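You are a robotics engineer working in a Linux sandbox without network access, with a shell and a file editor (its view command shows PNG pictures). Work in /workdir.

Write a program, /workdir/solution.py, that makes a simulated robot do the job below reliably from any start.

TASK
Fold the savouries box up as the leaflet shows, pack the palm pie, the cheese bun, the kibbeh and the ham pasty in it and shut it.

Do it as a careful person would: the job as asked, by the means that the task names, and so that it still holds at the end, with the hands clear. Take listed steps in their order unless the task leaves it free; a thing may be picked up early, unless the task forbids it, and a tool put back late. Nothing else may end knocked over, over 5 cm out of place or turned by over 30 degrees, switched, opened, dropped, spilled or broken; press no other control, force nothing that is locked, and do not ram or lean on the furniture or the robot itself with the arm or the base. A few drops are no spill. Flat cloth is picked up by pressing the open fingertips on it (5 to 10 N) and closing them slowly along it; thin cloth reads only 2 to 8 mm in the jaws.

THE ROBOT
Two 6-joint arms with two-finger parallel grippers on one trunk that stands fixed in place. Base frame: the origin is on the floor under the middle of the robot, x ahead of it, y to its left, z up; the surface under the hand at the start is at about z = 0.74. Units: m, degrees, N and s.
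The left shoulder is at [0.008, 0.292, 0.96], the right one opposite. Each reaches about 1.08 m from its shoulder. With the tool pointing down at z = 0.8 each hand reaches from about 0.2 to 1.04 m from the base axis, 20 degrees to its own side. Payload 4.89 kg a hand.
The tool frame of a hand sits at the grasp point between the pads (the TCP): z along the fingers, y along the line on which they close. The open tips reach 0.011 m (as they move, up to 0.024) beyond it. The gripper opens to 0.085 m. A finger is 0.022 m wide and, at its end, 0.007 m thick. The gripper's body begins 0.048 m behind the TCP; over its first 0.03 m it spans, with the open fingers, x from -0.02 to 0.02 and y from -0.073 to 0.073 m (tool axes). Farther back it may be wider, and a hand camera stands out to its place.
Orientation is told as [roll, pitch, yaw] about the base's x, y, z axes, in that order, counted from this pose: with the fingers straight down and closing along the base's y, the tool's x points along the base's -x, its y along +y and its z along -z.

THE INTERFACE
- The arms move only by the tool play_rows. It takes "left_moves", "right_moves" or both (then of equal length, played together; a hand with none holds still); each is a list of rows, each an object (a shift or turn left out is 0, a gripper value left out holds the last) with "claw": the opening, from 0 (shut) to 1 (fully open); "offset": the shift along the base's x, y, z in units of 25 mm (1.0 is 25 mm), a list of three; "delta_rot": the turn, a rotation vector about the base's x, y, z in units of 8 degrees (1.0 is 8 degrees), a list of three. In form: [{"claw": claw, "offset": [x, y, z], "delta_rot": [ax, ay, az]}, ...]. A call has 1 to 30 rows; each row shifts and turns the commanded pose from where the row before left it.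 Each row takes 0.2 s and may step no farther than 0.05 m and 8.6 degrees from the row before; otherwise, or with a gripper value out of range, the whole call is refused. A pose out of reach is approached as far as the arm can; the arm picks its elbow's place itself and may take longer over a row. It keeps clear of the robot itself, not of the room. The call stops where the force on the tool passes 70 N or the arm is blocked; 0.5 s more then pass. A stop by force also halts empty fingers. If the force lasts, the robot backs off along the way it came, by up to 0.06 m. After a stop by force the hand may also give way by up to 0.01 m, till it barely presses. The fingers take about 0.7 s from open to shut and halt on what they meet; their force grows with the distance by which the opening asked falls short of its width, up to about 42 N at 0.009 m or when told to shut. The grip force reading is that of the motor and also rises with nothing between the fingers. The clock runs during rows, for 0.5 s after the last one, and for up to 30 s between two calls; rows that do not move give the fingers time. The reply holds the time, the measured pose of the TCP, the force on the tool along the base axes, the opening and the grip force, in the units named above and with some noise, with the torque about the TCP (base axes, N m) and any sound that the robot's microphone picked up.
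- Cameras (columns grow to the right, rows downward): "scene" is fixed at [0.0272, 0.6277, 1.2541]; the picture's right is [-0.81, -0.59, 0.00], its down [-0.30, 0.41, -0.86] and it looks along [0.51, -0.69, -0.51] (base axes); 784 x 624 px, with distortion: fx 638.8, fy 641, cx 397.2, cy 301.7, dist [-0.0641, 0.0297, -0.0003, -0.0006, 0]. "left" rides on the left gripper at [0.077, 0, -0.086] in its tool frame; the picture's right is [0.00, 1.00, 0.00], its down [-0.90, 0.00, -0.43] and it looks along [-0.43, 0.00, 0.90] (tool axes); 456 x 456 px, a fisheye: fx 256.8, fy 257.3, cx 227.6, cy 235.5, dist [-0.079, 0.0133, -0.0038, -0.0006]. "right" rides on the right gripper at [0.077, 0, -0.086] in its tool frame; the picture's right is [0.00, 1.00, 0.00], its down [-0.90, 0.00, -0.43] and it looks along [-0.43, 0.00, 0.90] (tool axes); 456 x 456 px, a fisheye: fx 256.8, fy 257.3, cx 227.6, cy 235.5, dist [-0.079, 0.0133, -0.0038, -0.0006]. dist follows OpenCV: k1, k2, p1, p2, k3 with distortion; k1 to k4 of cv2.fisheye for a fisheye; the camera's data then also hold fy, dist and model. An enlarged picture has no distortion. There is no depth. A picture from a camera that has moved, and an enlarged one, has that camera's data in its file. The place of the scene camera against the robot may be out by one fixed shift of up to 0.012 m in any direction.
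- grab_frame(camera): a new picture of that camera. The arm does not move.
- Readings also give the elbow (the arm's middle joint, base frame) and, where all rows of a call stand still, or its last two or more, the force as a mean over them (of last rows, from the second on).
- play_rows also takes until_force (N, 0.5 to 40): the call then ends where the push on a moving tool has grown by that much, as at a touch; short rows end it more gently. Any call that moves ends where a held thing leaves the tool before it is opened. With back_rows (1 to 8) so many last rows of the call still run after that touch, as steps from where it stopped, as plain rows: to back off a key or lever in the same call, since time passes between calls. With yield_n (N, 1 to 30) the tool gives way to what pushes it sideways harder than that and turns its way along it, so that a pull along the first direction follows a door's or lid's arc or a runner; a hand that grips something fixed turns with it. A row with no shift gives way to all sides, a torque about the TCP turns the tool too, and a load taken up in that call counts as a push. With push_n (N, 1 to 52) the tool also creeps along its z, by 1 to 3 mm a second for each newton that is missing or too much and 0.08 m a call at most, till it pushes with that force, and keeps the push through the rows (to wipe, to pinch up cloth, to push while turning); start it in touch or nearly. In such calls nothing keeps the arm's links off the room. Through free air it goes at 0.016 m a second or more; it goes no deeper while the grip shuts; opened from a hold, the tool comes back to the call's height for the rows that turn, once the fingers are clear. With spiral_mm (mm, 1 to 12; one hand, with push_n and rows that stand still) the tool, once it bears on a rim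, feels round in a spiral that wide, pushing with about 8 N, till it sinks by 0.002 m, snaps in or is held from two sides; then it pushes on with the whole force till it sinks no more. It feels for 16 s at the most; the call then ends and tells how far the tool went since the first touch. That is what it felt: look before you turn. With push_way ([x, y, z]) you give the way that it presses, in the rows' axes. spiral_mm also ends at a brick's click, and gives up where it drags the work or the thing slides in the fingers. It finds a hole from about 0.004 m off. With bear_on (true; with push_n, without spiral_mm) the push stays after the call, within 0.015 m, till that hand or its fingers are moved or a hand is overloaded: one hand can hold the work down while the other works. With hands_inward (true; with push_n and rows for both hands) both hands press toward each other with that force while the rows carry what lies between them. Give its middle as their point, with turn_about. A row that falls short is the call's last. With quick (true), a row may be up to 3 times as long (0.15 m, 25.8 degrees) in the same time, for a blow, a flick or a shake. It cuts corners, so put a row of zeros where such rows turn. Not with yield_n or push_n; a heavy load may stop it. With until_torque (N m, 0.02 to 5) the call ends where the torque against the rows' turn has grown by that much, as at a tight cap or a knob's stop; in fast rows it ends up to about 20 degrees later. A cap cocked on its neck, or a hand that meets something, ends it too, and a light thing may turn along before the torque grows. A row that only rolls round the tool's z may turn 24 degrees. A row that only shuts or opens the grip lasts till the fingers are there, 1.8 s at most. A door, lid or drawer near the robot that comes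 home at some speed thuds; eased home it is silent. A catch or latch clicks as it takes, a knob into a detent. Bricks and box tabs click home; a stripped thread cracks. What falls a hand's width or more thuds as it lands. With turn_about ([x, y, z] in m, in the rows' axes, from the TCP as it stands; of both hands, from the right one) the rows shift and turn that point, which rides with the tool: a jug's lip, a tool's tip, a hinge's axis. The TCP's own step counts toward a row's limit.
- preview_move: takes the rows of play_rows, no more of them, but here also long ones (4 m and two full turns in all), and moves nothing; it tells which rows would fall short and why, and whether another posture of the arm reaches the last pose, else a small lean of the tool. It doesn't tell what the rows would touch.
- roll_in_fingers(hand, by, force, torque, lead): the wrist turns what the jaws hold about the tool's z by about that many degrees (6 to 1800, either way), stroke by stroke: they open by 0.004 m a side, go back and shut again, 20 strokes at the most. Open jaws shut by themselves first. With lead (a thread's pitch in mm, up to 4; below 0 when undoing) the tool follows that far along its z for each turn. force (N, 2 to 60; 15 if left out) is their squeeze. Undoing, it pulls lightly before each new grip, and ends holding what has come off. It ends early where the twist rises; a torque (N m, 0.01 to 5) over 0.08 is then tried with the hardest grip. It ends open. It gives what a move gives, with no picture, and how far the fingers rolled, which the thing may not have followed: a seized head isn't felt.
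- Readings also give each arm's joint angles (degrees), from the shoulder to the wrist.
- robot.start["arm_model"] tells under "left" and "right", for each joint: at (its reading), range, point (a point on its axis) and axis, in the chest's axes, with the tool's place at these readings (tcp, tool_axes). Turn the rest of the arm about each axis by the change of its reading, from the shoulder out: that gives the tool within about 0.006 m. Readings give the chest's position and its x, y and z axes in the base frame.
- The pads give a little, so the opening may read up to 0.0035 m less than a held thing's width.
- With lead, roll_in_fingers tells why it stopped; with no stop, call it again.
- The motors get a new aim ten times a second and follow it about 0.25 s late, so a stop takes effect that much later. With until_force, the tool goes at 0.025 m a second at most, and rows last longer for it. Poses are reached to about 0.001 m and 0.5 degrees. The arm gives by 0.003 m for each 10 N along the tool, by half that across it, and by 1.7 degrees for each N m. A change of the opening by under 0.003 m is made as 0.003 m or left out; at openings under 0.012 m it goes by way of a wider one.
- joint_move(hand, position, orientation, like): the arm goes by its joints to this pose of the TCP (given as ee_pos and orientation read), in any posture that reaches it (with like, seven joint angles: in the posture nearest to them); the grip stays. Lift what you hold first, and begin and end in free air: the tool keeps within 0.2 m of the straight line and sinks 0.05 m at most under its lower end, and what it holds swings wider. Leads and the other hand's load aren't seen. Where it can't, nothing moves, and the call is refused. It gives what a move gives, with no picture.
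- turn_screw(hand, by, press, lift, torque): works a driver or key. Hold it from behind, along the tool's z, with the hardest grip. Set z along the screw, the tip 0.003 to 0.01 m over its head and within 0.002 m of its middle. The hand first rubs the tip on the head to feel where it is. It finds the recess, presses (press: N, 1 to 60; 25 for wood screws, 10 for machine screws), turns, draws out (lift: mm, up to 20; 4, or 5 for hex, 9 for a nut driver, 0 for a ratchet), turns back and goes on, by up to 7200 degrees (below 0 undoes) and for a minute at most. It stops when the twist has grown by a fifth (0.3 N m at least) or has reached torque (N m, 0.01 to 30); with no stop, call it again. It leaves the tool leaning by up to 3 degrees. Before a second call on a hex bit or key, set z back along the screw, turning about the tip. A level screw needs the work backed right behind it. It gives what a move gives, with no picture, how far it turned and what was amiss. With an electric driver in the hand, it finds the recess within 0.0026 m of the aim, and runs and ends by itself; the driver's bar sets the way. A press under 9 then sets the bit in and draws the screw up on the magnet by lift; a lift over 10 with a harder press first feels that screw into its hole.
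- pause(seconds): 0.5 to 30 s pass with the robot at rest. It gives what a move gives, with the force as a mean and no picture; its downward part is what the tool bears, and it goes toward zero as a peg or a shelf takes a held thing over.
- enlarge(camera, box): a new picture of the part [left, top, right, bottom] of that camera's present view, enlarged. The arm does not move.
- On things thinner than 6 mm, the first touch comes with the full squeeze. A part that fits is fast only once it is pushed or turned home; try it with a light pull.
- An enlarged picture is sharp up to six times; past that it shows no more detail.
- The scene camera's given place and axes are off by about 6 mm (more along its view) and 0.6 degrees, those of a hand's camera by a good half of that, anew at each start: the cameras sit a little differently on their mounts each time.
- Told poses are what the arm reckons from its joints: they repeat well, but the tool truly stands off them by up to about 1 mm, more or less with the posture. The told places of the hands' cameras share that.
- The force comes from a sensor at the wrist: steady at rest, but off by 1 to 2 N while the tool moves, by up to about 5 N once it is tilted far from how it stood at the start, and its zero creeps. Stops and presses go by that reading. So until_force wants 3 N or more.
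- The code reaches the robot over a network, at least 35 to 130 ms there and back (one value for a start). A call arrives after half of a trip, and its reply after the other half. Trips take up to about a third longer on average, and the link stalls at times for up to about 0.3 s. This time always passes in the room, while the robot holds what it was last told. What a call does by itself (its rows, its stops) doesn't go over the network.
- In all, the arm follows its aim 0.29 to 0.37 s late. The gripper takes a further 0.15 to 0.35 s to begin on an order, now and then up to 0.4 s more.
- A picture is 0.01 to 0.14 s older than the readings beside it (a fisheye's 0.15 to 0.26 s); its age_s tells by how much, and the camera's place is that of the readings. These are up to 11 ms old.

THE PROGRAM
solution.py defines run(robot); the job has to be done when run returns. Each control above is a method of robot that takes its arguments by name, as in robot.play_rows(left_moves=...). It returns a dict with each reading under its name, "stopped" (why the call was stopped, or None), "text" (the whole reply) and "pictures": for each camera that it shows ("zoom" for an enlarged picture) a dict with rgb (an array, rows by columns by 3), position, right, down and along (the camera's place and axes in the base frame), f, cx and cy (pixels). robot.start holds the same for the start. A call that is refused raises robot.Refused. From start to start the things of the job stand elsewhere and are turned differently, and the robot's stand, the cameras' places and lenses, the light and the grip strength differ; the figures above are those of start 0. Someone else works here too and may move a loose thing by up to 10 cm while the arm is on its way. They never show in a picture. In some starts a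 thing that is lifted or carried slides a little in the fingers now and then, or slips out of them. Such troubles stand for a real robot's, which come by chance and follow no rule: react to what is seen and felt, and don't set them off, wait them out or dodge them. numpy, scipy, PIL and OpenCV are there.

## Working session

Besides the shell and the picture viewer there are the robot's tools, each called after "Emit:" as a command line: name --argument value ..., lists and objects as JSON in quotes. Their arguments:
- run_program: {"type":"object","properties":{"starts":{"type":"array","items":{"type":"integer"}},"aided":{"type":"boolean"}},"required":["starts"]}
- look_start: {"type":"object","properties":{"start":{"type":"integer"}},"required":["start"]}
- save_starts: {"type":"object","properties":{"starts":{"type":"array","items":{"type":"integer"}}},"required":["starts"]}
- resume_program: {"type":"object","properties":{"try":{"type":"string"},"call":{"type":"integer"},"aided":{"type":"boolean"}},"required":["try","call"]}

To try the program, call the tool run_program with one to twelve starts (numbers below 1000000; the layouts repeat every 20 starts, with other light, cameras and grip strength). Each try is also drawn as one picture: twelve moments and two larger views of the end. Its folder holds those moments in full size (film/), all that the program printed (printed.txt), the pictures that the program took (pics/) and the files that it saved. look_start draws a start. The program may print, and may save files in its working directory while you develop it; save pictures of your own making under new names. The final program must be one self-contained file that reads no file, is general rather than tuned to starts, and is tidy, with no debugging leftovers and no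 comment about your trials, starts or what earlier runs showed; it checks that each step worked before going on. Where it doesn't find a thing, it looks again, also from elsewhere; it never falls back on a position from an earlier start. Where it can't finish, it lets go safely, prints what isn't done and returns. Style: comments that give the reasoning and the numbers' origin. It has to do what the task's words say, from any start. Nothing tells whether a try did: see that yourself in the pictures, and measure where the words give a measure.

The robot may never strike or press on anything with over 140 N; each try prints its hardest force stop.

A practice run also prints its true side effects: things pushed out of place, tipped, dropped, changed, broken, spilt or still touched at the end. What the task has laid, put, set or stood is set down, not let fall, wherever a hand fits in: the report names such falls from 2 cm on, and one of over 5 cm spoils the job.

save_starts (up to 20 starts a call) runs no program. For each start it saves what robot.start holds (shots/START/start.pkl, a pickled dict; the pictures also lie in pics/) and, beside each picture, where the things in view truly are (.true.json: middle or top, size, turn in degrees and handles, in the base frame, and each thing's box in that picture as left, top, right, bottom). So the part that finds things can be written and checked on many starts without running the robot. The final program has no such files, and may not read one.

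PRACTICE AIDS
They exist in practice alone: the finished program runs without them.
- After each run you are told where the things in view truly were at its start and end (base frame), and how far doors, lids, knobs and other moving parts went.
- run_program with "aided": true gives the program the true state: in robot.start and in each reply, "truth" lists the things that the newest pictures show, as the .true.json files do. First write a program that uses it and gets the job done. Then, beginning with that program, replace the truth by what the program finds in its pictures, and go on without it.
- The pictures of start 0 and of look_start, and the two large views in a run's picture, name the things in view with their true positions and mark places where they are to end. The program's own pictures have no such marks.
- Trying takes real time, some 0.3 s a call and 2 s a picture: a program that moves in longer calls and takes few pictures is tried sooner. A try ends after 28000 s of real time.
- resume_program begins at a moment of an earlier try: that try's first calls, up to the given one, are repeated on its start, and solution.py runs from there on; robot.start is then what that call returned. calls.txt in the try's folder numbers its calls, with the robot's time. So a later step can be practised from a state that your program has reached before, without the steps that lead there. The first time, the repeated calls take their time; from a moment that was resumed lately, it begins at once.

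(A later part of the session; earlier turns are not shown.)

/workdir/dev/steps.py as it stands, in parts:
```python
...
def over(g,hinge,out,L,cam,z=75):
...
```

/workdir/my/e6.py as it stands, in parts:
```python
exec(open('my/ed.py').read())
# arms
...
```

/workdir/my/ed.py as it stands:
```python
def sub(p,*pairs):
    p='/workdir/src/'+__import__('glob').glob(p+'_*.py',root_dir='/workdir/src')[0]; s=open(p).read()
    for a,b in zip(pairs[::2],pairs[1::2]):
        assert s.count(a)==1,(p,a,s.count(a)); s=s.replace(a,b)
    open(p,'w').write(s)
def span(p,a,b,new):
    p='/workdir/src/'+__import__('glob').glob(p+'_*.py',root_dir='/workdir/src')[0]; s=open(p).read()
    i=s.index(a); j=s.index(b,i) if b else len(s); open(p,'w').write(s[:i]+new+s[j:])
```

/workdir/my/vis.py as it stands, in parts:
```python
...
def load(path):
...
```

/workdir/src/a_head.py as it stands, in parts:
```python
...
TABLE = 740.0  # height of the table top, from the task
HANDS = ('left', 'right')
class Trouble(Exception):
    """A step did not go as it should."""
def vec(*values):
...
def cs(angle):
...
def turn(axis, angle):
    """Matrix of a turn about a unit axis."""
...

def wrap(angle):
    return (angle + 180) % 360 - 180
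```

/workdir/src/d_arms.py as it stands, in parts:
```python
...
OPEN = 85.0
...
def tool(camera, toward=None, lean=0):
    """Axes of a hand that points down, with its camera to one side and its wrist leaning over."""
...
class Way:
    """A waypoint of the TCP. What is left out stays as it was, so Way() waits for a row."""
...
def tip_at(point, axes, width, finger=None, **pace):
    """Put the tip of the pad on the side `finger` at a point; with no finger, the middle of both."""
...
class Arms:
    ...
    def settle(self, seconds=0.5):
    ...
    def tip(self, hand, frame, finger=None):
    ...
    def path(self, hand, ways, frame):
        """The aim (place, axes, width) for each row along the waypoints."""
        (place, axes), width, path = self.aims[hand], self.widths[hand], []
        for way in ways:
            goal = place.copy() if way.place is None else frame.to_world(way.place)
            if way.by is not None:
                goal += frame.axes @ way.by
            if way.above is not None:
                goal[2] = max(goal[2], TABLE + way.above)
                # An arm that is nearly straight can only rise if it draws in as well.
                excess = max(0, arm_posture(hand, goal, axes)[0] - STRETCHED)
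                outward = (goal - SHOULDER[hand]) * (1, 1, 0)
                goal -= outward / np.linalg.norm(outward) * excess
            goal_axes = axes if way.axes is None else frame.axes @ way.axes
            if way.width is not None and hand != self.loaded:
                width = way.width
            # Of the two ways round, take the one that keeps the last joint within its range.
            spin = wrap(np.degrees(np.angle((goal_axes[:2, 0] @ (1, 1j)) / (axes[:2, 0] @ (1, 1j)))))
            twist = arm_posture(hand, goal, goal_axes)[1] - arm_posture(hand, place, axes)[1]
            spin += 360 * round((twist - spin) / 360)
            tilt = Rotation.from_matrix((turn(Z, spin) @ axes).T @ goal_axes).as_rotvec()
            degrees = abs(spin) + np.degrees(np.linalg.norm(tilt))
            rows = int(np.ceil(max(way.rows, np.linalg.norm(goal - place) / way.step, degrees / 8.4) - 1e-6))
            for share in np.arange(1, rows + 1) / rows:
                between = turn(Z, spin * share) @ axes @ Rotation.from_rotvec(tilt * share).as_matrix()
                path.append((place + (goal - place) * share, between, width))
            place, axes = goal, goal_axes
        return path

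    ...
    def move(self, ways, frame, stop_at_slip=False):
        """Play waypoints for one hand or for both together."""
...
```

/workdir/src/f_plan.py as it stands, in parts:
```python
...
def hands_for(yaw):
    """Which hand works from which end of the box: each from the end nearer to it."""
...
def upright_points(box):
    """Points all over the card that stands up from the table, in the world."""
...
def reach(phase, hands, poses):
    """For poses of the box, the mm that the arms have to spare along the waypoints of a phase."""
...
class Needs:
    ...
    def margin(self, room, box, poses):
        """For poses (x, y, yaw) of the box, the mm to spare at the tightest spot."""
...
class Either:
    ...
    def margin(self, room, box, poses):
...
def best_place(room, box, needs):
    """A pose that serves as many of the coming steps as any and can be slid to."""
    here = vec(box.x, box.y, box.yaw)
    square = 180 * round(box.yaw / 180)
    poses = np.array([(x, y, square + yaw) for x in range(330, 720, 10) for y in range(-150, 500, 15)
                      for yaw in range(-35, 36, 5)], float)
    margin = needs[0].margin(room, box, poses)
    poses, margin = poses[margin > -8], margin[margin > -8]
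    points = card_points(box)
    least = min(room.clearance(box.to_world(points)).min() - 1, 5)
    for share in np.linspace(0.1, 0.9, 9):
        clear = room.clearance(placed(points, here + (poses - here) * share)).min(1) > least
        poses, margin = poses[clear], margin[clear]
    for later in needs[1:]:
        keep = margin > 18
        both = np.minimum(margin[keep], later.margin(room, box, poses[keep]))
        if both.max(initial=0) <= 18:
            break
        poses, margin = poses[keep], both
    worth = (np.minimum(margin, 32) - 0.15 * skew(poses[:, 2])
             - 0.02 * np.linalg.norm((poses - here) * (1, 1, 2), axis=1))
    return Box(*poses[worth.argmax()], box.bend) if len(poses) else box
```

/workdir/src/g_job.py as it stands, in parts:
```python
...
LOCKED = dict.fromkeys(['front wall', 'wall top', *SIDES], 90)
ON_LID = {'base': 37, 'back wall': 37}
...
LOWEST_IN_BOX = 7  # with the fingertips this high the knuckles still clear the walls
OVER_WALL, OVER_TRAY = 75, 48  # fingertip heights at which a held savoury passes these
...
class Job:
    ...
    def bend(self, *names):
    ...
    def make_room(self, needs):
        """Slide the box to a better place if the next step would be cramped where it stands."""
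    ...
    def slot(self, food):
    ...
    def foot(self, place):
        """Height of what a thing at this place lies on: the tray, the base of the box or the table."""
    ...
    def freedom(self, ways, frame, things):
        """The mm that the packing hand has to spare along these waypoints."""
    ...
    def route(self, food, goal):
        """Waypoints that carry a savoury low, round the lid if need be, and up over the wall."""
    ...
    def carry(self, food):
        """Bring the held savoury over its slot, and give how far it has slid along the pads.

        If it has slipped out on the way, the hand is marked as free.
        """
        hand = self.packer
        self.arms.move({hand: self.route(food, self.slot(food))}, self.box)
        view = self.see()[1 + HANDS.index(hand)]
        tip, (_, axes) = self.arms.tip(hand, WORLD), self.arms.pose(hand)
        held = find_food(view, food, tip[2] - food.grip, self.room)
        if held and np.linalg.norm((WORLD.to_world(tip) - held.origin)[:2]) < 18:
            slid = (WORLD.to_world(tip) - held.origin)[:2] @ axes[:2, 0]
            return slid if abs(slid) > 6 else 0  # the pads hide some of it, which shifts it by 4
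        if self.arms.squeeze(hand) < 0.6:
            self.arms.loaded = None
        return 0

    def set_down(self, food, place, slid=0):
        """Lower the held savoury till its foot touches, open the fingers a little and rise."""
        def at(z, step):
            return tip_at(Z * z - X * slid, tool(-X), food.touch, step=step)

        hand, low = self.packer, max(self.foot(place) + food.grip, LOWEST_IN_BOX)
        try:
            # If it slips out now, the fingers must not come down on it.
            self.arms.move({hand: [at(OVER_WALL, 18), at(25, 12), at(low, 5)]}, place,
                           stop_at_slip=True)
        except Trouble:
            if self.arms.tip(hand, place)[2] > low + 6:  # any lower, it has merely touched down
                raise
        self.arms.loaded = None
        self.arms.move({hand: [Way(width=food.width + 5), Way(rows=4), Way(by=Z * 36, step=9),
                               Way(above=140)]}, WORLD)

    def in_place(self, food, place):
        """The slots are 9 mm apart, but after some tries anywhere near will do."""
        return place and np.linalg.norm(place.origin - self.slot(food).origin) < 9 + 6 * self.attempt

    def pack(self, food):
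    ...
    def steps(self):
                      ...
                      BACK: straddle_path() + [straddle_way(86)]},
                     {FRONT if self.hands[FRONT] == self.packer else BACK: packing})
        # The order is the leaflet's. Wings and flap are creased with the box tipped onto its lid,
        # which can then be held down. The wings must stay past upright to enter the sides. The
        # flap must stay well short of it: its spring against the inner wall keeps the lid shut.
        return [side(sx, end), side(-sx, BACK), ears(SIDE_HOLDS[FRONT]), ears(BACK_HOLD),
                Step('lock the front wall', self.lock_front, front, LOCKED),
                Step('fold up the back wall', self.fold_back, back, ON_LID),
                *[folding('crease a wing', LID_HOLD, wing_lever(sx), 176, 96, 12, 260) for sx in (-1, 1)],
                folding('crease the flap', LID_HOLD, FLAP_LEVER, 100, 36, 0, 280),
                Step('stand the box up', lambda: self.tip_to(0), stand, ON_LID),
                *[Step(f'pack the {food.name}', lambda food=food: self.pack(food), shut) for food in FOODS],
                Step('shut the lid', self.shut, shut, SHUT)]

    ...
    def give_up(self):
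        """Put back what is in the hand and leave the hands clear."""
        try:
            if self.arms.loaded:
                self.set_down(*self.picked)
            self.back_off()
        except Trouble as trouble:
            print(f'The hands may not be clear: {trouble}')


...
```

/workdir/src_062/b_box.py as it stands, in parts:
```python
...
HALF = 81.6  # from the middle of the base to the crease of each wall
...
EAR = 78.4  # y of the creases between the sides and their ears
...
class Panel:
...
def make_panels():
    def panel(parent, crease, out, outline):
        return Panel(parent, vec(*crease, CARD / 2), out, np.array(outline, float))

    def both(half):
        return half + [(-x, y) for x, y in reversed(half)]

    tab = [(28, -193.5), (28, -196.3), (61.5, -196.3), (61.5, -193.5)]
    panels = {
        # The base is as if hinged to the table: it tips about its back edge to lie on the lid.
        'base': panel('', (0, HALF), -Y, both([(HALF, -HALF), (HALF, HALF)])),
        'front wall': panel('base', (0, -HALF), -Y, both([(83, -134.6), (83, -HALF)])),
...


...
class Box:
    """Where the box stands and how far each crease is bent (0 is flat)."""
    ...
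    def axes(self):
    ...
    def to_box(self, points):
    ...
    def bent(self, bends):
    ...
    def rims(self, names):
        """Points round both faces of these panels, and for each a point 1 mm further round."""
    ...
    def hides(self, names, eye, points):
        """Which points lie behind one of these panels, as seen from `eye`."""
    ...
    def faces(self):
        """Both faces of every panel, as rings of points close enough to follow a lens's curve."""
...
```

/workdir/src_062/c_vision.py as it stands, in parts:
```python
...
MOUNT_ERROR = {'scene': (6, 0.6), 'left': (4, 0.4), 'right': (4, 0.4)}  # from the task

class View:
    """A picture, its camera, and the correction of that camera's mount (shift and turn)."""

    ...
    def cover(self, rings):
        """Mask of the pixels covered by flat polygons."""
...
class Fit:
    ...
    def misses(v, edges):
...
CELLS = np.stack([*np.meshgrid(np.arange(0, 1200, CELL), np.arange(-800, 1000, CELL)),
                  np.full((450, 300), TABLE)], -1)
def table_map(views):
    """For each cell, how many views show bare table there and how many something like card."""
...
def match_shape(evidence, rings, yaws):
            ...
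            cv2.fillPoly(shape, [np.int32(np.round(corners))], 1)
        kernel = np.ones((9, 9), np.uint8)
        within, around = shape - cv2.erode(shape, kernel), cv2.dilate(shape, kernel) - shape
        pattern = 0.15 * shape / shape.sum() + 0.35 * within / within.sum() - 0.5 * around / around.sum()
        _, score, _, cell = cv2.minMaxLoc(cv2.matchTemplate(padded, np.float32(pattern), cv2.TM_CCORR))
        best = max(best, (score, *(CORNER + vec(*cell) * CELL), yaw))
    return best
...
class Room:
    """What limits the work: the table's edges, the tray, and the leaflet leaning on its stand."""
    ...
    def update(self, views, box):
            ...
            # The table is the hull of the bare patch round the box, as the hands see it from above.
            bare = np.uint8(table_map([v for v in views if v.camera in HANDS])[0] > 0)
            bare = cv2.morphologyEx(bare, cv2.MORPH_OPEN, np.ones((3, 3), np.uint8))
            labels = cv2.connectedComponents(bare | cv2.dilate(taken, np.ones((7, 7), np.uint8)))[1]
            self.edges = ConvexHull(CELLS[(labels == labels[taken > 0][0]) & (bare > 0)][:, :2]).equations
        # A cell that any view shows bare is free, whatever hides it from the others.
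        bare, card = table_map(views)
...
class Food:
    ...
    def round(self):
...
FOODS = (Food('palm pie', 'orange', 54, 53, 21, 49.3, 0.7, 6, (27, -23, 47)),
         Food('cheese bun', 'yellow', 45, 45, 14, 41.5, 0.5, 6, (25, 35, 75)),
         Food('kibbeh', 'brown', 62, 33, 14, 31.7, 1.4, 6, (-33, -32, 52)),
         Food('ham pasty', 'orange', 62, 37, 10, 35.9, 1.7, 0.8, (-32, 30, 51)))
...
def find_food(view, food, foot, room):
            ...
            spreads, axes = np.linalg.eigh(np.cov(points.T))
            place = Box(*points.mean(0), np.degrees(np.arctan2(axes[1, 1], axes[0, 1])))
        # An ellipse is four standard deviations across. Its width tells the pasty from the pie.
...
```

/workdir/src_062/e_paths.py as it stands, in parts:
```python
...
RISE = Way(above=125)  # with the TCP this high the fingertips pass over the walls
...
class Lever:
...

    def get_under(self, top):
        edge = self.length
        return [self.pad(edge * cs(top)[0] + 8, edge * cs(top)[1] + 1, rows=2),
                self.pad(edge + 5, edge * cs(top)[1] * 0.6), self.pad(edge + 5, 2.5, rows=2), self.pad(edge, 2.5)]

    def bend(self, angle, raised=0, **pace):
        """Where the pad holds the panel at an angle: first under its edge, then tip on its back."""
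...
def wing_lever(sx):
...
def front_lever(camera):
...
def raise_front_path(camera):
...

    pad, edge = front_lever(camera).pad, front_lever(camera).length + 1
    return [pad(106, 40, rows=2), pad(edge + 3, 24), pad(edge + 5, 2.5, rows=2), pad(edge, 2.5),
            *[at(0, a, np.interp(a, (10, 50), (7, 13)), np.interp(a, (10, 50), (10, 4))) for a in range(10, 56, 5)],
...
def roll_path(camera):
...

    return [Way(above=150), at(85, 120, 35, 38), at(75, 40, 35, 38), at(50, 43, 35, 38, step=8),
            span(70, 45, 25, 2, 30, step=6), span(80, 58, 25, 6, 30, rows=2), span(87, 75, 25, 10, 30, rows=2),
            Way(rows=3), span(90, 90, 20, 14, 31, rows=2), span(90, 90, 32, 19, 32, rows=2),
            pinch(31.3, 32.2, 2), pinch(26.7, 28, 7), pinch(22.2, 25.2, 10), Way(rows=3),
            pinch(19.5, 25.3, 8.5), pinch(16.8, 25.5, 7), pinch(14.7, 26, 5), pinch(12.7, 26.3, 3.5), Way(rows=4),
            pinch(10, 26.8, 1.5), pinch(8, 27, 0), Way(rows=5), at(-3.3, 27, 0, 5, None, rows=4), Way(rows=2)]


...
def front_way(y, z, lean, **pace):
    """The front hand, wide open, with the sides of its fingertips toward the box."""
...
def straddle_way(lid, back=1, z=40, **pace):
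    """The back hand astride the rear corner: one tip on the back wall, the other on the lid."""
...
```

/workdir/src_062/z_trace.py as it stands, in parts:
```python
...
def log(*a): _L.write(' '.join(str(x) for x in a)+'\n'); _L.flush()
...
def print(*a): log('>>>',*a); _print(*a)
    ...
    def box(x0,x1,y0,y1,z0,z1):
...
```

```bash
cd /workdir && cat > my/e7.py <<'E'
exec(open('my/ed.py').read())
span('g','        hand, low = self.packer, max(self.foot','        self.arms.loaded = None\n        self.arms.move({hand: [Way(width=food.width + 5)','''        # If it slips out now, the fingers must not come down on it.
        hand, squeeze = self.packer, self.arms.squeeze(self.packer)
        self.arms.move({hand: [at(OVER_WALL, 18), at(38, 12)]}, place, stop_at_slip=True)
        if self.arms.squeeze(hand) < 0.5:  # one reading may be noise
            self.arms.settle()
        if self.arms.squeeze(hand) < 0.5 < squeeze - 0.5:
            raise Trouble(f'the grip on the {food.name} has gone slack')
        low = max(self.foot(place) + food.grip, LOWEST_IN_BOX)
        try:
            self.arms.move({hand: [at(25, 12), at(low, 5)]}, place, stop_at_slip=True)
        except Trouble:
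            if self.arms.tip(hand, place)[2] > low + 6:  # any lower, it has merely touched down
                raise
''')
sub('g',"""            if self.arms.loaded:
                self.set_down(*self.picked)
""","""            if self.arms.loaded:
                self.arms.move({self.packer: self.route(*self.picked)}, self.box)
                self.set_down(*self.picked)
""")
E
python3 my/e7.py; cat my/env.py | head -30; cat > my/t5.py <<'E'
exec(open('/workdir/my/env.py').read())
import json,glob,types
RO=pickle.load(open('my/rooms.pkl','rb'))
AFTER=[None,{('side',-1):68,('side',1):68},{('ear',-1,1):90,('ear',1,1):90},{('ear',-1,-1):90,('ear',1,-1):90},{n:90 for n in LOCKED},ON_LID,{('wing',-1):100},{('wing',1):100},{'flap':48},{'base':0},{},{},{},{},{}]
for k in (map(int,sys.argv[1:]) if sys.argv[1:] else range(20)):
    b,e,t,l=RO[k]; j=Job.__new__(Job); r=j.room=Room(); r.edges=e; r.tray=Box(*t); r.leaflet=Box(*l); j.box=Box(*b); t0=time.time(); j.hands=hands_for(j.box.yaw); j.picked=None
    S=j.steps(); lev=[c.cell_contents for c in S[0].do.__closure__ if isinstance(c.cell_contents,Lever)][0]; out=f'{k} {np.int32(b)} {lev.name[1]},{int(lev.camera[1])}:'
    def slide(goal): global out; out+=f' [{goal.x:.0f},{goal.y:.0f},{goal.yaw:.0f}]'; j.box=goal
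    j.slide_to=slide
    for i,s in enumerate(S):
        try: j.make_room([q.needs for q in S[i:]])
        except Trouble: out+=' !!'
        if i<10 or i==14: out+=f' {j.margin(s.needs):.0f}'
        j.box=j.box.bent(AFTER[i] if i else {lev.name:68})
    T={}
    for f in glob.glob(f'shots/{k}/**/*.true.json',recursive=True):
        d=json.load(open(f)); d=d if isinstance(d,list) else d.get('things',d)
        for t in d: T[t['name']]=t
    out+=' routes'
    for f in FOODS:
        if f.name not in T: out+=' ?'; continue
        c=np.array(T[f.name]['centre'])*1000; yaw=T[f.name]['yaw']
        if not f.round: yaw=min((yaw,yaw+180),key=lambda a:abs(wrap(a-j.slot(f).yaw)))
        else: yaw=j.slot(f).yaw
        j.arms=types.SimpleNamespace(aims={'right':(c,tool(turn(Z,yaw)@-X))})
        w=j.route(f,j.slot(f)); out+=f' {j.freedom(w,j.box,upright_points(j.box)):.0f}/{len(w)}'
    print(out,f'{time.time()-t0:.0f}s',flush=True)
E
(python3 my/t5.py 0 1 2 3 4 5 6 7 8 9 > /tmp/a.txt 2>&1 & python3 my/t5.py 10 11 12 13 14 15 16 17 18 19 >/tmp/b.txt 2>&1; wait; cat /tmp/a.txt /tmp/b.txt)
```

```text
import sys,pickle,time,glob,json,os
exec(''.join(open(f).read() for f in sorted(glob.glob('/workdir/src/[a-y]_*.py')) if 'tmp' not in f))
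sys.path.insert(0,'/workdir/my'); from lay import things
np.set_printoptions(precision=1,suppress=True,linewidth=200)
def loadpic(f):
    m=json.load(open(f.replace('.png','.json'))); m['rgb']=cv2.imread(f)[...,::-1].copy(); return m
def loadviews(d,mounts=None,sel=slice(None)):
    mounts=mounts if mounts is not None else {c:np.zeros(6) for c in MOUNT_ERROR}
    return [View(f.split('_')[-1][:-4],loadpic(f),mounts[f.split('_')[-1][:-4]]) for f in sorted(glob.glob(d+'/pics/*.png'))[sel]]
def overlay(v,box,k=1.5,reach=3):
    im=cv2.resize(np.uint8(v.rgb[...,::-1]),None,fx=k,fy=k,interpolation=cv2.INTER_CUBIC)
    for r in box.faces()[1::2]: cv2.polylines(im,[np.int32((v.project(r)+.5)*k*8-4)],True,(255,120,0),1,cv2.LINE_AA,3)
    for p in find_edges(v,box,reach)[2]: cv2.circle(im,tuple(np.int32((p+.5)*k*8-4).tolist()),8,(0,0,255),-1,cv2.LINE_AA,3)
    return im
def sheet(ims,c,f='/workdir/my/sheet.png'):
    H=min(i.shape[0] for i in ims); ims=[cv2.resize(i,(H,H),interpolation=cv2.INTER_AREA) if i.shape[:2]!=ims[0].shape[:2] and ims[0].shape[0]==ims[0].shape[1] else i for i in ims]
    while len(ims)%c: ims.append(ims[0]*0)
    cv2.imwrite(f,np.vstack([np.hstack(ims[i:i+c]) for i in range(0,len(ims),c)]))

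def seen(run,start):
    d=glob.glob(f'/workdir/runs/{run}_start{start}')[0]; S=pickle.load(open(d+'/seen.pkl','rb'))
    calls=[l.split() for l in open(d+'/calls.txt')]; out={}
    pics=sorted(glob.glob(d+'/pics/*.png'),key=lambda f:int(f.split('/')[-1].split('_')[0]))
    for s in S:
        n=sum(c[3]=='grab_frame' and int(c[0])>s['call'] for c in calls)
        s['files']=pics[len(pics)-n-3:len(pics)-n]; out[s['call']]=s
    return out
def unpack(s):
    views=[View(f.split('_')[-1][:-4],loadpic(f),s['mounts'][f.split('_')[-1][:-4]]) for f in s['files']]
    room=Room(); room.edges=s['room'][0]; room.tray=Box(*s['room'][1]); room.leaflet=Box(*s['room'][2])
0 [469 -33  24] -1,1: 19 19 19 10 19 50 12 12 [470,-30,0] 72 85 42 routes 20/16 20/23 20/14 20/22 4s
1 [426 181  -3] 1,1: 7 7 [470,345,-15] 21 25 [480,210,-5] 23 19 23 22 43 40 42 routes 20/25 20/24 20/21 20/21 4s
2 [428 223  -6] 1,1: 54 [530,390,0] 38 32 [480,210,-5] 23 23 19 23 22 43 40 42 routes 19/22 20/21 20/23 20/23 3s
3 [516  64  18] -1,1: 47 47 47 46 10 32 13 13 7 70 42 routes 16/20 20/27 20/16 20/24 1s
4 [435 197  41] -1,1: 62 [440,105,-15] 21 21 21 21 21 21 [440,105,0] 42 89 77 42 routes 19/21 20/19 19/20 20/18 6s
5 [463 300   6] 1,1: 51 [500,270,-5] 28 26 32 12 [570,150,15] 31 41 49 49 37 42 routes 20/15 20/16 20/17 20/18 5s
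6 [425 138  11] -1,1: 11 11 [490,195,-5] 27 39 24 23 32 26 46 45 42 routes 16/19 20/26 18/17 20/25 4s
7 [480 281 -47] -1,1: 30 [500,165,-30] 24 24 [480,210,-5] 61 21 19 23 22 43 40 42 routes 19/18 20/20 20/23 20/25 11s
8 [427  94 -12] -1,1: 62 62 23 38 31 77 8 35 80 87 67 routes 19/23 20/24 20/20 20/21 1s
9 [528  41 -24] -1,1: 25 25 25 25 25 50 52 21 77 81 42 routes 20/15 20/23 20/20 20/26 1s
10 [462 169  17] -1,1: 56 56 [450,90,-15] 49 56 32 60 44 33 79 91 51 routes 20/23 20/30 19/20 20/27 4s
11 [ 418  319 -174] 1,1: 43 7 26 [400,120,-215] 33 [440,210,-205] 24 24 7 9 [410,285,-190] 38 70 36 routes 16/35 20/40 19/39 13/43 7s
12 [528 195 -27] -1,1: 27 [480,195,-10] 27 27 27 27 24 40 19 40 40 40 routes 19/21 20/20 20/18 20/18 3s
13 [571 190  -9] -1,1: 26 20 47 [520,165,-10] 32 25 25 32 27 32 32 32 routes 20/21 20/25 20/17 20/22 2s
14 [504 126  35] -1,1: 52 [470,150,-10] 50 31 51 28 45 34 28 69 64 42 routes 18/21 20/20 19/24 20/24 4s
15 [473 208  19] -1,1: 30 30 [480,195,-10] 24 24 24 24 47 19 48 42 42 routes 20/18 20/18 20/23 20/22 3s
16 [541  90  -9] -1,1: 62 62 89 82 16 48 55 40 72 73 73 routes 19/26 20/25 18/26 20/25 1s
17 [414 271 -20] 1,1: 28 [520,240,-15] 46 46 46 31 [520,150,0] 36 42 42 58 50 35 routes 19/13 20/20 20/16 20/22 6s
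18 [593 204  61] -1,1: 15 [520,165,-10] 35 35 35 27 25 35 27 35 35 35 routes 19/21 20/20 20/27 20/26 4s
19 [380 236  19] 1,1: 62 [480,150,20] 30 27 30 29 48 [530,60,20] 32 32 72 50 30 routes 20/20 20/20 20/13 20/14 4s
```

```bash
cd /workdir && for d in runs/062_start* runs/061* runs/058_start*; do echo -n "${d#runs/}: "; grep -E "LW=" $d/log.txt | sed -E 's/^#[0-9]+ [0-9]+s ([a-z_]+):.* (([LR]LW=[0-9]+ ?)+).*/\1:\2/; s/^  see#.*err\([^)]*\)(.*) [0-9.]+s.*/[\1]/' | sed -E 's/ +/ /g' | tr '\n' ' ' | cut -c1-330; echo; done
```

```text
062_start43: lift:LLW=29  fold:LLW=97  lift:RLW=32  fold:RLW=97  

062_start47: lift:LLW=31  fold:LLW=97  lift:RLW=33  fold:RLW=97  

062_start48: lift:LLW=32  fold:LLW=97  lift:RLW=34  fold:RLW=97  

062_start55: lift:LLW=29  fold:LLW=98  fold:LLW=103  lift:RLW=32  fold:RLW=97  

062_start59: lift:LLW=29  fold:LLW=97  fold:LLW=103  lift:RLW=2  lift:RLW=37  fold:RLW=97  

062_start60: lift:LLW=27  fold:LLW=97  fold:LLW=103  lift:RLW=31  fold:RLW=98  

062_start65: lift:LLW=30  fold:LLW=97  fold:LLW=103  lift:RLW=35  fold:RLW=96  

062_start71: lift:LLW=32  fold:LLW=97  lift:RLW=31  fold:RLW=98  

061_start36: lift:LLW=29  fold:LLW=97  [ LLW=116/97] [ LLW=116/97] [ LLW=116/97] lift:RLW=33  fold:RLW=97  [ LLW=115/97] [ LLW=115/97] [ LLW=115/97] [ LLW=114/97] [ LLW=113/97] [ LLW=113/97] [ LLW=113/97] [ LLW=112/97] [ LLW=112/97] [ LLW=112/97] [ LLW=112/97] [ LLW=112/97] [ LLW=112/97] [ LLW=112/97] [ LLW=112/97] [ LLW=112/97 LBE=84/90 RBE

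058_start30: lift:LLW=29  fold:LLW=97  fold:LLW=103  lift:RLW=33  fold:RLW=97  

058_start36: lift:LLW=28  fold:LLW=97  lift:RLW=33  fold:RLW=97  

058_start38: lift:LLW=29  fold:LLW=97  lift:RLW=32  fold:RLW=98  

058_start40: lift:LLW=32  fold:LLW=97  lift:RLW=33  fold:RLW=97  

058_start41: lift:LLW=30  fold:LLW=97  lift:RLW=31  fold:RLW=97  

058_start42: lift:LLW=31  fold:LLW=97  lift:RLW=33  fold:RLW=97  fold:RLW=103  

058_start45: lift:LLW=31  fold:LLW=97  lift:RLW=32  fold:RLW=97  

058_start51: lift:LLW=32  fold:LLW=97  fold:LLW=103  lift:RLW=31  fold:RLW=97  
```

```bash
cd /workdir && python3 - <<'E'
exec(open('my/ed.py').read())
sub('g',"wing_lever(sx), 176, 96, 12, 260)","wing_lever(sx), 176, 91, 12, 260)")
E
cp -r src src_pre_tidy; python3 -c "import black" ; python3 -c "import pyflakes"; python3 -c "import yapf"; awk 'length>100 {print FILENAME":"FNR": "$0}' src/[a-f]_*.py | sed 's/^src\///'
```

```text
b_box.py:33:         'inner wall': panel('wall top', (0, -141.5), -Y, both(tab + [(76.5, -193.5), (79.3, -141.5)])),
c_vision.py:33:         shades = cv2.GaussianBlur(np.float32(np.dstack([np.log(self.light + 0.1), ratio])), (0, 0), 0.8)
c_vision.py:34:         off_hands = cv2.dilate(cv2.morphologyEx(np.uint8(self.light < 0.45), cv2.MORPH_OPEN, np.ones((5, 5))), np.ones((9, 9))) == 0
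c_vision.py:38:         """Pixels of world points; those behind the lens or beyond its field fall off the picture."""
c_vision.py:127:     start = vec(box.x, box.y, box.yaw, *(box.bend.get(n, 0) for n in loose), *np.zeros(6 * len(mounts)))
c_vision.py:147:         slopes = np.stack([misses(values + step, edges) - miss for step in np.eye(len(values)) * 0.01], 1) * 100
c_vision.py:153:             change = -np.linalg.solve(normal, slopes.T @ (weight * miss) + (values - start) / spread ** 2)
c_vision.py:177:     """Where a flat shape best covers +1 on the map and has -1 round it: score (1 at best), x, y, yaw."""
c_vision.py:188:         pattern = 0.15 * shape / shape.sum() + 0.35 * within / within.sum() - 0.5 * around / around.sum()
c_vision.py:189:         _, score, _, cell = cv2.minMaxLoc(cv2.matchTemplate(padded, np.float32(pattern), cv2.TM_CCORR))
c_vision.py:212:     return np.sum(evidence * np.minimum(length, 1) * ~box.hides(settled, view.place, rims[:, 0]), 1) * 2.5
c_vision.py:245:     """The share of the model that lies where the pictures show bare table: near 0 if it is right."""
c_vision.py:246:     inside = [view.bare[cv2.erode(view.cover(box.faces()), np.ones((5, 5), np.uint8)) > 0] for view in views]
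c_vision.py:252:     cast = [box.to_box(view.place + (ring - view.place) * (view.place[2] - TABLE) / (view.place[2] - ring[:, 2:]))
c_vision.py:280:             self.edges = ConvexHull(CELLS[(labels == labels[taken > 0][0]) & (bare > 0)][:, :2]).equations
d_arms.py:43:     """Put the tip of the pad on the side `finger` at a point; with no finger, the middle of both."""
d_arms.py:115:             spin = wrap(np.degrees(np.angle((goal_axes[:2, 0] @ (1, 1j)) / (axes[:2, 0] @ (1, 1j)))))
d_arms.py:120:             rows = int(np.ceil(max(way.rows, np.linalg.norm(goal - place) / way.step, degrees / 8.4) - 1e-6))
d_arms.py:122:                 between = turn(Z, spin * share) @ axes @ Rotation.from_rotvec(tilt * share).as_matrix()
d_arms.py:135:                 rows.append({'offset': list((place - before) / 25), 'delta_rot': list(np.degrees(change) / 8)})
e_paths.py:59:         return tip_at(self.crease + self.out * r + Z * z, tool(self.camera, self.out, lean), self.width,
e_paths.py:72:         """Carry the edge round the crease, aiming `squeeze` inside its circle and a little ahead."""
e_paths.py:80:                 self.pad(edge + 5, edge * cs(top)[1] * 0.6), self.pad(edge + 5, 2.5, rows=2), self.pad(edge, 2.5)]
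e_paths.py:86:             below, lead = np.interp(angle, (10, 84), (7, 10)), np.interp(angle, (10, 45, 75), (4, 3, 0))
e_paths.py:99:                 *[self.bend(a) for a in range(first + 8, peak - 6, 9)], self.bend(peak, rows=3), Way(rows=dwell)]
e_paths.py:102:         return [*[self.bend(a) for a in np.arange(peak - 15, 0.62 * peak - 35, -15)], Way(by=Z * 30), RISE]
e_paths.py:135:         return tip_at(vec(HALF * sx, EAR * sy, 1.5) + leaning, tool(Y * sy, X * sx, lean), width, -X * sx, **pace)
e_paths.py:140:     return [RISE, at(clear, 52, 14, 110, 0), Way(rows=2), at(clear, 52, 14, 25, 0), at(clear, 52, 14, 12, 0),
e_paths.py:142:             at(22, 32, 14, 16, step=8), at(22, 28, 50, rows=4), Way(rows=4), at(24, -24, 50, step=10),
e_paths.py:149:     return vec(0, 1.5) + 53 * vec(*cs(wall)) + 6.9 * vec(*cs(wall + top)) + r * vec(*cs(wall + top + inner))
e_paths.py:164:             *[at(0, a, np.interp(a, (10, 50), (7, 13)), np.interp(a, (10, 50), (10, 4))) for a in range(10, 56, 5)],
e_paths.py:176:     return [at(75, 3, 25, 30, step=10), at(75, 3, 25, 10, step=10), at(85, 5, 25, 9), at(95, 6, 28, 9),
e_paths.py:180:             at(100, 55, 25, 20), at(85, 45, 20, 20), at(70, 35, 18, 20), at(55, 25, 15, 20), at(40, 25, 15, 20),
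e_paths.py:206:     """Take the front wall between the fingers and close them, rolling the inner wall down inside."""
e_paths.py:221:             span(70, 45, 25, 2, 30, step=6), span(80, 58, 25, 6, 30, rows=2), span(87, 75, 25, 10, 30, rows=2),
e_paths.py:224:             pinch(19.5, 25.3, 8.5), pinch(16.8, 25.5, 7), pinch(14.7, 26, 5), pinch(12.7, 26.3, 3.5), Way(rows=4),
e_paths.py:225:             pinch(10, 26.8, 1.5), pinch(8, 27, 0), Way(rows=5), at(-3.3, 27, 0, 5, None, rows=4), Way(rows=2)]
e_paths.py:236:             at(13, 13, 9.6), Way(rows=2), at(27, 13, 9.6, step=5), Way(), at(27, 4, 9.6), Way(rows=3)]
e_paths.py:272:     return [RISE, front_way(-105, 110, 20), at(0, 20), Way(rows=2), at(0, 3, step=8), at(0, -4, step=4),
e_paths.py:287:         return tip_at(vec(0, HALF, 0) + r * vec(0, *cs(angle)), straddle_way(48).axes, OPEN, -Y, **pace)
f_plan.py:56:     return np.stack([poses[:, :1] + c * x - s * y, poses[:, 1:2] + s * x + c * y, TABLE + z + 0 * c], -1)
f_plan.py:67:     turns, spare, wrists = np.array([turn(Z, yaw) for yaw in poses[:, 2]]).reshape(-1, 1, 3, 3), [], []
f_plan.py:130:     poses = np.array([(x, y, square + yaw) for x in range(330, 720, 10) for y in range(-150, 500, 15)Traceback (most recent call last):
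  File "<string>", line 1, in <module>
    import black
ModuleNotFoundError: No module named 'black'
Traceback (most recent call last):
  File "<string>", line 1, in <module>
    import pyflakes
ModuleNotFoundError: No module named 'pyflakes'
Traceback (most recent call last):
  File "<string>", line 1, in <module>
    import yapf
ModuleNotFoundError: No module named 'yapf'
```

```bash
cd /workdir && cat > my/e8.py <<'E'
exec(open('my/ed.py').read())
sub('b',"""    tab = [(28, -193.5), (28, -196.3), (61.5, -196.3), (61.5, -193.5)]
""","""    inner = [(28, -193.5), (28, -196.3), (61.5, -196.3), (61.5, -193.5),  # a tab
             (76.5, -193.5), (79.3, -141.5)]
""","both(tab + [(76.5, -193.5), (79.3, -141.5)])),","both(inner)),")

sub('c',"""        shades = cv2.GaussianBlur(np.float32(np.dstack([np.log(self.light + 0.1), ratio])), (0, 0), 0.8)
        off_hands = cv2.dilate(cv2.morphologyEx(np.uint8(self.light < 0.45), cv2.MORPH_OPEN, np.ones((5, 5))), np.ones((9, 9))) == 0
        self.slopes = np.dstack(np.gradient(shades, axis=(1, 0))) * off_hands[..., None]
""","""        shades = np.float32(np.dstack([np.log(self.light + 0.1), ratio]))
        slopes = np.dstack(np.gradient(cv2.GaussianBlur(shades, (0, 0), 0.8), axis=(1, 0)))
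        hands = cv2.dilate(without_specks(self.light < 0.45, 5), square(9))
        self.slopes = slopes * (hands == 0)[..., None]
""",
"""class View:
""","""def square(size):
    return np.ones((size, size), np.uint8)


def without_specks(mask, size):
    return cv2.morphologyEx(np.uint8(mask), cv2.MORPH_OPEN, square(size))


class View:
""",
"those behind the lens or beyond its field fall off the picture.","those beyond the lens's field fall off the picture.",
"""    start = vec(box.x, box.y, box.yaw, *(box.bend.get(n, 0) for n in loose), *np.zeros(6 * len(mounts)))
    spread = vec(30, 30, 10, *[slack] * len(loose), *np.repeat([MOUNT_ERROR[c] for c in mounts], 3))
    values = vec(*start[:len(names)], *np.ravel(list(mounts.values())))
""","""    shape = [box.x, box.y, box.yaw, *(box.bend.get(name, 0) for name in loose)]
    # Where the edges say little, each value is drawn toward `start`, within its `spread`.
    start = vec(*shape, *np.zeros(6 * len(mounts)))
    spread = vec(30, 30, 10, *[slack] * len(loose), *np.repeat([MOUNT_ERROR[c] for c in mounts], 3))
    values = vec(*shape, *np.ravel(list(mounts.values())))
""",
"""        slopes = np.stack([misses(values + step, edges) - miss for step in np.eye(len(values)) * 0.01], 1) * 100
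""","""        steps = np.eye(len(values)) / 100
        slopes = np.stack([misses(values + step, edges) - miss for step in steps], 1) * 100
""",
"""            change = -np.linalg.solve(normal, slopes.T @ (weight * miss) + (values - start) / spread ** 2)
""","""            pull = slopes.T @ (weight * miss) + (values - start) / spread ** 2
            change = -np.linalg.solve(normal, pull)
""",
'''    """Where a flat shape best covers +1 on the map and has -1 round it: score (1 at best), x, y, yaw."""
''','''    """Where a flat shape best covers +1 on the map with -1 round it: score (up to 1), x, y, yaw."""
''',
"""        kernel = np.ones((9, 9), np.uint8)
        within, around = shape - cv2.erode(shape, kernel), cv2.dilate(shape, kernel) - shape
        pattern = 0.15 * shape / shape.sum() + 0.35 * within / within.sum() - 0.5 * around / around.sum()
        _, score, _, cell = cv2.minMaxLoc(cv2.matchTemplate(padded, np.float32(pattern), cv2.TM_CCORR))
""","""        # The bands just inside and outside the outline tell most about where it lies.
        within, around = shape - cv2.erode(shape, square(9)), cv2.dilate(shape, square(9)) - shape
        pattern = np.float32(0.15 * shape / shape.sum() + 0.35 * within / within.sum()
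                             - 0.5 * around / around.sum())
        _, score, _, cell = cv2.minMaxLoc(cv2.matchTemplate(padded, pattern, cv2.TM_CCORR))
""",
"""    return np.sum(evidence * np.minimum(length, 1) * ~box.hides(settled, view.place, rims[:, 0]), 1) * 2.5
""","""    in_sight = ~box.hides(settled, view.place, rims[:, 0])
    return np.sum(evidence * np.minimum(length, 1) * in_sight, 1) * 2.5
""",
'''    """The share of the model that lies where the pictures show bare table: near 0 if it is right."""
    inside = [view.bare[cv2.erode(view.cover(box.faces()), np.ones((5, 5), np.uint8)) > 0] for view in views]
''','''    """The share of the model that lies where the pictures show bare table: near 0 if it fits."""
    inside = [view.bare[cv2.erode(view.cover(box.faces()), square(5)) > 0] for view in views]
''',
"""    cast = [box.to_box(view.place + (ring - view.place) * (view.place[2] - TABLE) / (view.place[2] - ring[:, 2:]))
            for ring in box.faces()]
""","""    eye = view.place
    cast = [box.to_box(eye + (ring - eye) * (eye[2] - TABLE) / (eye[2] - ring[:, 2:]))
            for ring in box.faces()]
""",
"""            bare = np.uint8(table_map([v for v in views if v.camera in HANDS])[0] > 0)
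            bare = cv2.morphologyEx(bare, cv2.MORPH_OPEN, np.ones((3, 3), np.uint8))
            labels = cv2.connectedComponents(bare | cv2.dilate(taken, np.ones((7, 7), np.uint8)))[1]
            self.edges = ConvexHull(CELLS[(labels == labels[taken > 0][0]) & (bare > 0)][:, :2]).equations
""","""            bare = without_specks(table_map([v for v in views if v.camera in HANDS])[0] > 0, 3)
            labels = cv2.connectedComponents(bare | cv2.dilate(taken, square(7)))[1]
            patch = (labels == labels[taken > 0][0]) & (bare > 0)
            self.edges = ConvexHull(CELLS[patch][:, :2]).equations
""")

sub('d','''    """Put the tip of the pad on the side `finger` at a point; with no finger, the middle of both."""
''','''    """Put the tip of the pad on the side `finger` at a point, or else the middle of both tips."""
''',
"""            spin = wrap(np.degrees(np.angle((goal_axes[:2, 0] @ (1, 1j)) / (axes[:2, 0] @ (1, 1j)))))
""","""            spin = wrap(heading(goal_axes[:, 0]) - heading(axes[:, 0]))
""",
"""            degrees = abs(spin) + np.degrees(np.linalg.norm(tilt))
            rows = int(np.ceil(max(way.rows, np.linalg.norm(goal - place) / way.step, degrees / 8.4) - 1e-6))
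            for share in np.arange(1, rows + 1) / rows:
                between = turn(Z, spin * share) @ axes @ Rotation.from_rotvec(tilt * share).as_matrix()
                path.append((place + (goal - place) * share, between, width))
""","""            # A row may turn by 8.6 degrees.
            length, angle = np.linalg.norm(goal - place), abs(spin) + np.degrees(np.linalg.norm(tilt))
            rows = int(np.ceil(max(way.rows, length / way.step, angle / 8.4) - 1e-6))
            for share in np.arange(1, rows + 1) / rows:
                leaning = axes @ Rotation.from_rotvec(tilt * share).as_matrix()
                path.append((place + (goal - place) * share, turn(Z, spin * share) @ leaning, width))
""".replace("""            length, angle = np.linalg.norm(goal - place), abs(spin) + np.degrees(np.linalg.norm(tilt))
            rows = int(np.ceil(max(way.rows, length / way.step, angle / 8.4) - 1e-6))
""","""            shift, angle = goal - place, abs(spin) + np.degrees(np.linalg.norm(tilt))
            rows = int(np.ceil(max(way.rows, np.linalg.norm(shift) / way.step, angle / 8.4) - 1e-6))
""").replace("(goal - place) * share","shift * share"),
"""                rows.append({'offset': list((place - before) / 25), 'delta_rot': list(np.degrees(change) / 8)})
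""","""                rows.append({'offset': list((place - before) / 25),
                             'delta_rot': list(np.degrees(change) / 8)})
""")
sub('a',"""def wrap(angle):
""","""def heading(direction):
    return np.degrees(np.arctan2(direction[1], direction[0]))


def wrap(angle):
""")
sub('c',"place = Box(*points.mean(0), np.degrees(np.arctan2(axes[1, 1], axes[0, 1])))","place = Box(*points.mean(0), heading(axes[:, 1]))")
sub('f',"""    return np.stack([poses[:, :1] + c * x - s * y, poses[:, 1:2] + s * x + c * y, TABLE + z + 0 * c], -1)
""","""    return np.stack([poses[:, :1] + c * x - s * y, poses[:, 1:2] + s * x + c * y,
                     TABLE + z + 0 * c], -1)
""",
"""    turns, spare, wrists = np.array([turn(Z, yaw) for yaw in poses[:, 2]]).reshape(-1, 1, 3, 3), [], []
""","""    turns = np.array([turn(Z, yaw) for yaw in poses[:, 2]]).reshape(-1, 1, 3, 3)
    spare, wrists = [], []
""",
"""    square = 180 * round(box.yaw / 180)
    poses = np.array([(x, y, square + yaw) for x in range(330, 720, 10) for y in range(-150, 500, 15)
                      for yaw in range(-35, 36, 5)], float)
""","""    # The grid spans the part of the table that both hands reach.
    yaws = 180 * round(box.yaw / 180) + np.arange(-35, 36, 5)
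    poses = np.array(list(product(range(330, 720, 10), range(-150, 500, 15), yaws)), float)
""")

sub('e',"""        return tip_at(self.crease + self.out * r + Z * z, tool(self.camera, self.out, lean), self.width,
                      self.out, **pace)
""","""        return tip_at(self.crease + self.out * r + Z * z, tool(self.camera, self.out, lean),
                      self.width, self.out, **pace)
""",
"Carry the edge round the crease, aiming `squeeze` inside its circle and a little ahead.","Carry the edge round the crease, aiming `squeeze` inside its circle and a bit ahead.",
"""    def get_under(self, top):
        edge = self.length
        return [self.pad(edge * cs(top)[0] + 8, edge * cs(top)[1] + 1, rows=2),
                self.pad(edge + 5, edge * cs(top)[1] * 0.6), self.pad(edge + 5, 2.5, rows=2), self.pad(edge, 2.5)]
""","""    def get_under(self, top):
        \"\"\"Let go of the lifted edge and come back in beneath it.\"\"\"
        edge, (c, s) = self.length, cs(top)
        return [self.pad(edge * c + 8, edge * s + 1, rows=2), self.pad(edge + 5, edge * s * 0.6),
                self.pad(edge + 5, 2.5, rows=2), self.pad(edge, 2.5)]
""",
"""            below, lead = np.interp(angle, (10, 84), (7, 10)), np.interp(angle, (10, 45, 75), (4, 3, 0))
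""","""            below = np.interp(angle, (10, 84), (7, 10))  # how far up the pad the edge sits
            lead = np.interp(angle, (10, 45, 75), (4, 3, 0))  # for the give of the arm
""",
"""                *[self.bend(a) for a in range(first + 8, peak - 6, 9)], self.bend(peak, rows=3), Way(rows=dwell)]
""","""                *[self.bend(a) for a in range(first + 8, peak - 6, 9)], self.bend(peak, rows=3),
                Way(rows=dwell)]
""",
"""        return [*[self.bend(a) for a in np.arange(peak - 15, 0.62 * peak - 35, -15)], Way(by=Z * 30), RISE]
""","""        angles = np.arange(peak - 15, 0.62 * peak - 35, -15)
        return [*map(self.bend, angles), Way(by=Z * 30), RISE]
""",
"""        return tip_at(vec(HALF * sx, EAR * sy, 1.5) + leaning, tool(Y * sy, X * sx, lean), width, -X * sx, **pace)
""","""        return tip_at(vec(HALF * sx, EAR * sy, 1.5) + leaning, tool(Y * sy, X * sx, lean), width,
                      -X * sx, **pace)
""",
"""    return [RISE, at(clear, 52, 14, 110, 0), Way(rows=2), at(clear, 52, 14, 25, 0), at(clear, 52, 14, 12, 0),
            at(-14, 52, 14, 9, step=10), at(2, 51, 14, 8, step=8), at(15, 43, 14, 10, step=8),
            at(22, 32, 14, 16, step=8), at(22, 28, 50, rows=4), Way(rows=4), at(24, -24, 50, step=10),
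            Way(rows=2), at(10.5, -26, 12, rows=4), Way(rows=4),
            at(24, -24, 50, rows=4), at(24, -24, 50, 70, step=20), RISE]
""","""    descend = [RISE, at(clear, 52, 14, 110, 0), Way(rows=2), at(clear, 52, 14, 25, 0),
               at(clear, 52, 14, 12, 0)]
    sweep = [at(-14, 52, 14, 9, step=10), at(2, 51, 14, 8, step=8), at(15, 43, 14, 10, step=8),
             at(22, 32, 14, 16, step=8)]
    pinch = [at(22, 28, 50, rows=4), Way(rows=4), at(24, -24, 50, step=10), Way(rows=2),
             at(10.5, -26, 12, rows=4), Way(rows=4)]
    return [*descend, *sweep, *pinch, at(24, -24, 50, rows=4), at(24, -24, 50, 70, step=20), RISE]
""",
"""    return vec(0, 1.5) + 53 * vec(*cs(wall)) + 6.9 * vec(*cs(wall + top)) + r * vec(*cs(wall + top + inner))
""","""    return (vec(0, 1.5) + 53 * vec(*cs(wall)) + 6.9 * vec(*cs(wall + top))
            + r * vec(*cs(wall + top + inner)))
""",
"""    pad, edge = front_lever(camera).pad, front_lever(camera).length + 1
""","""    # The inner wall's crease gives first. At about 55 degrees the front wall's takes over.
    pad, edge = front_lever(camera).pad, front_lever(camera).length + 1
""",
"""            *[at(0, a, np.interp(a, (10, 50), (7, 13)), np.interp(a, (10, 50), (10, 4))) for a in range(10, 56, 5)],
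""","""            *[at(0, a, np.interp(a, (10, 50), (7, 13)), np.interp(a, (10, 50), (10, 4)))
              for a in range(10, 56, 5)],
""",
"""    return [at(75, 3, 25, 30, step=10), at(75, 3, 25, 10, step=10), at(85, 5, 25, 9), at(95, 6, 28, 9),
            at(103, 8, 30, 9, 3), at(109, 12, 34, 9, 8), Way(rows=3),
            at(109, 22, 36, 10, 10), at(109, 32, 36, 12, 10), at(109, 42, 36, 14, 9), Way(rows=3),
            at(109, 52, 34, 16, 8), at(109, 62, 32, 18, 7), at(109, 70, 30, 20, 6), Way(rows=6),
            at(100, 55, 25, 20), at(85, 45, 20, 20), at(70, 35, 18, 20), at(55, 25, 15, 20), at(40, 25, 15, 20),
            Way(by=Z * 70), Way(above=150)]
""","""    # The ears stop the wall at about 109 degrees. The pauses let the crease creep.
    lean_in = [at(75, 3, 25, 30, step=10), at(75, 3, 25, 10, step=10), at(85, 5, 25, 9),
               at(95, 6, 28, 9), at(103, 8, 30, 9, 3), at(109, 12, 34, 9, 8), Way(rows=3)]
    push = [at(109, 22, 36, 10, 10), at(109, 32, 36, 12, 10), at(109, 42, 36, 14, 9), Way(rows=3),
            at(109, 52, 34, 16, 8), at(109, 62, 32, 18, 7), at(109, 70, 30, 20, 6), Way(rows=6)]
    let_back = [at(100, 55, 25, 20), at(85, 45, 20, 20), at(70, 35, 18, 20), at(55, 25, 15, 20),
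                at(40, 25, 15, 20)]
    return [*lean_in, *push, *let_back, Way(by=Z * 70), Way(above=150)]
""",
"Take the front wall between the fingers and close them, rolling the inner wall down inside.","Take the front wall between the fingers and close them: the inner wall rolls down.",
"""    return [Way(above=150), at(85, 120, 35, 38), at(75, 40, 35, 38), at(50, 43, 35, 38, step=8),
            span(70, 45, 25, 2, 30, step=6), span(80, 58, 25, 6, 30, rows=2), span(87, 75, 25, 10, 30, rows=2),
            Way(rows=3), span(90, 90, 20, 14, 31, rows=2), span(90, 90, 32, 19, 32, rows=2),
            pinch(31.3, 32.2, 2), pinch(26.7, 28, 7), pinch(22.2, 25.2, 10), Way(rows=3),
            pinch(19.5, 25.3, 8.5), pinch(16.8, 25.5, 7), pinch(14.7, 26, 5), pinch(12.7, 26.3, 3.5), Way(rows=4),
            pinch(10, 26.8, 1.5), pinch(8, 27, 0), Way(rows=5), at(-3.3, 27, 0, 5, None, rows=4), Way(rows=2)]
""","""    # The inner tip follows a point on the inner wall as that swings about the top of the front.
    straddle = [at(50, 43, 35, 38, step=8), span(70, 45, 25, 2, 30, step=6),
                span(80, 58, 25, 6, 30, rows=2), span(87, 75, 25, 10, 30, rows=2), Way(rows=3),
                span(90, 90, 20, 14, 31, rows=2), span(90, 90, 32, 19, 32, rows=2)]
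    close = [pinch(31.3, 32.2, 2), pinch(26.7, 28, 7), pinch(22.2, 25.2, 10), Way(rows=3),
             pinch(19.5, 25.3, 8.5), pinch(16.8, 25.5, 7), pinch(14.7, 26, 5),
             pinch(12.7, 26.3, 3.5), Way(rows=4), pinch(10, 26.8, 1.5), pinch(8, 27, 0), Way(rows=5)]
    return [Way(above=150), at(85, 120, 35, 38), at(75, 40, 35, 38), *straddle, *close,
            at(-3.3, 27, 0, 5, None, rows=4), Way(rows=2)]
""".replace("""             pinch(12.7, 26.3, 3.5), Way(rows=4), pinch(10, 26.8, 1.5), pinch(8, 27, 0), Way(rows=5)]
    return [Way(above=150), at(85, 120, 35, 38), at(75, 40, 35, 38), *straddle, *close,
""","""             pinch(12.7, 26.3, 3.5), Way(rows=4), pinch(10, 26.8, 1.5), pinch(8, 27, 0)]
    return [Way(above=150), at(85, 120, 35, 38), at(75, 40, 35, 38), *straddle, *close, Way(rows=5),
"""),
"""            at(13, 13, 9.6), Way(rows=2), at(27, 13, 9.6, step=5), Way(), at(27, 4, 9.6), Way(rows=3)]
""","""            at(13, 13, 9.6), Way(rows=2), at(27, 13, 9.6, step=5), Way(),
            at(27, 4, 9.6), Way(rows=3)]
""",
"""    return [RISE, front_way(-105, 110, 20), at(0, 20), Way(rows=2), at(0, 3, step=8), at(0, -4, step=4),
            *[at(a, -4) for a in range(3, 94, 3)], Way(rows=15),
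""","""    # Held at a right angle for 3 s, the crease stays at about 37 degrees.
    return [RISE, front_way(-105, 110, 20), at(0, 20), Way(rows=2), at(0, 3, step=8),
            at(0, -4, step=4), *[at(a, -4) for a in range(3, 94, 3)], Way(rows=15),
""",
"""        return tip_at(vec(0, HALF, 0) + r * vec(0, *cs(angle)), straddle_way(48).axes, OPEN, -Y, **pace)
""","""        point = vec(0, HALF, 0) + r * vec(0, *cs(angle))
        return tip_at(point, straddle_way(48).axes, OPEN, -Y, **pace)
""")
E
python3 my/e8.py; awk 'length>100 {print FILENAME":"FNR": "$0}' src/[a-f]_*.py | sed 's/^src\///'; awk 'length>100' src/g_job.py | wc -l
```

```text
39
```

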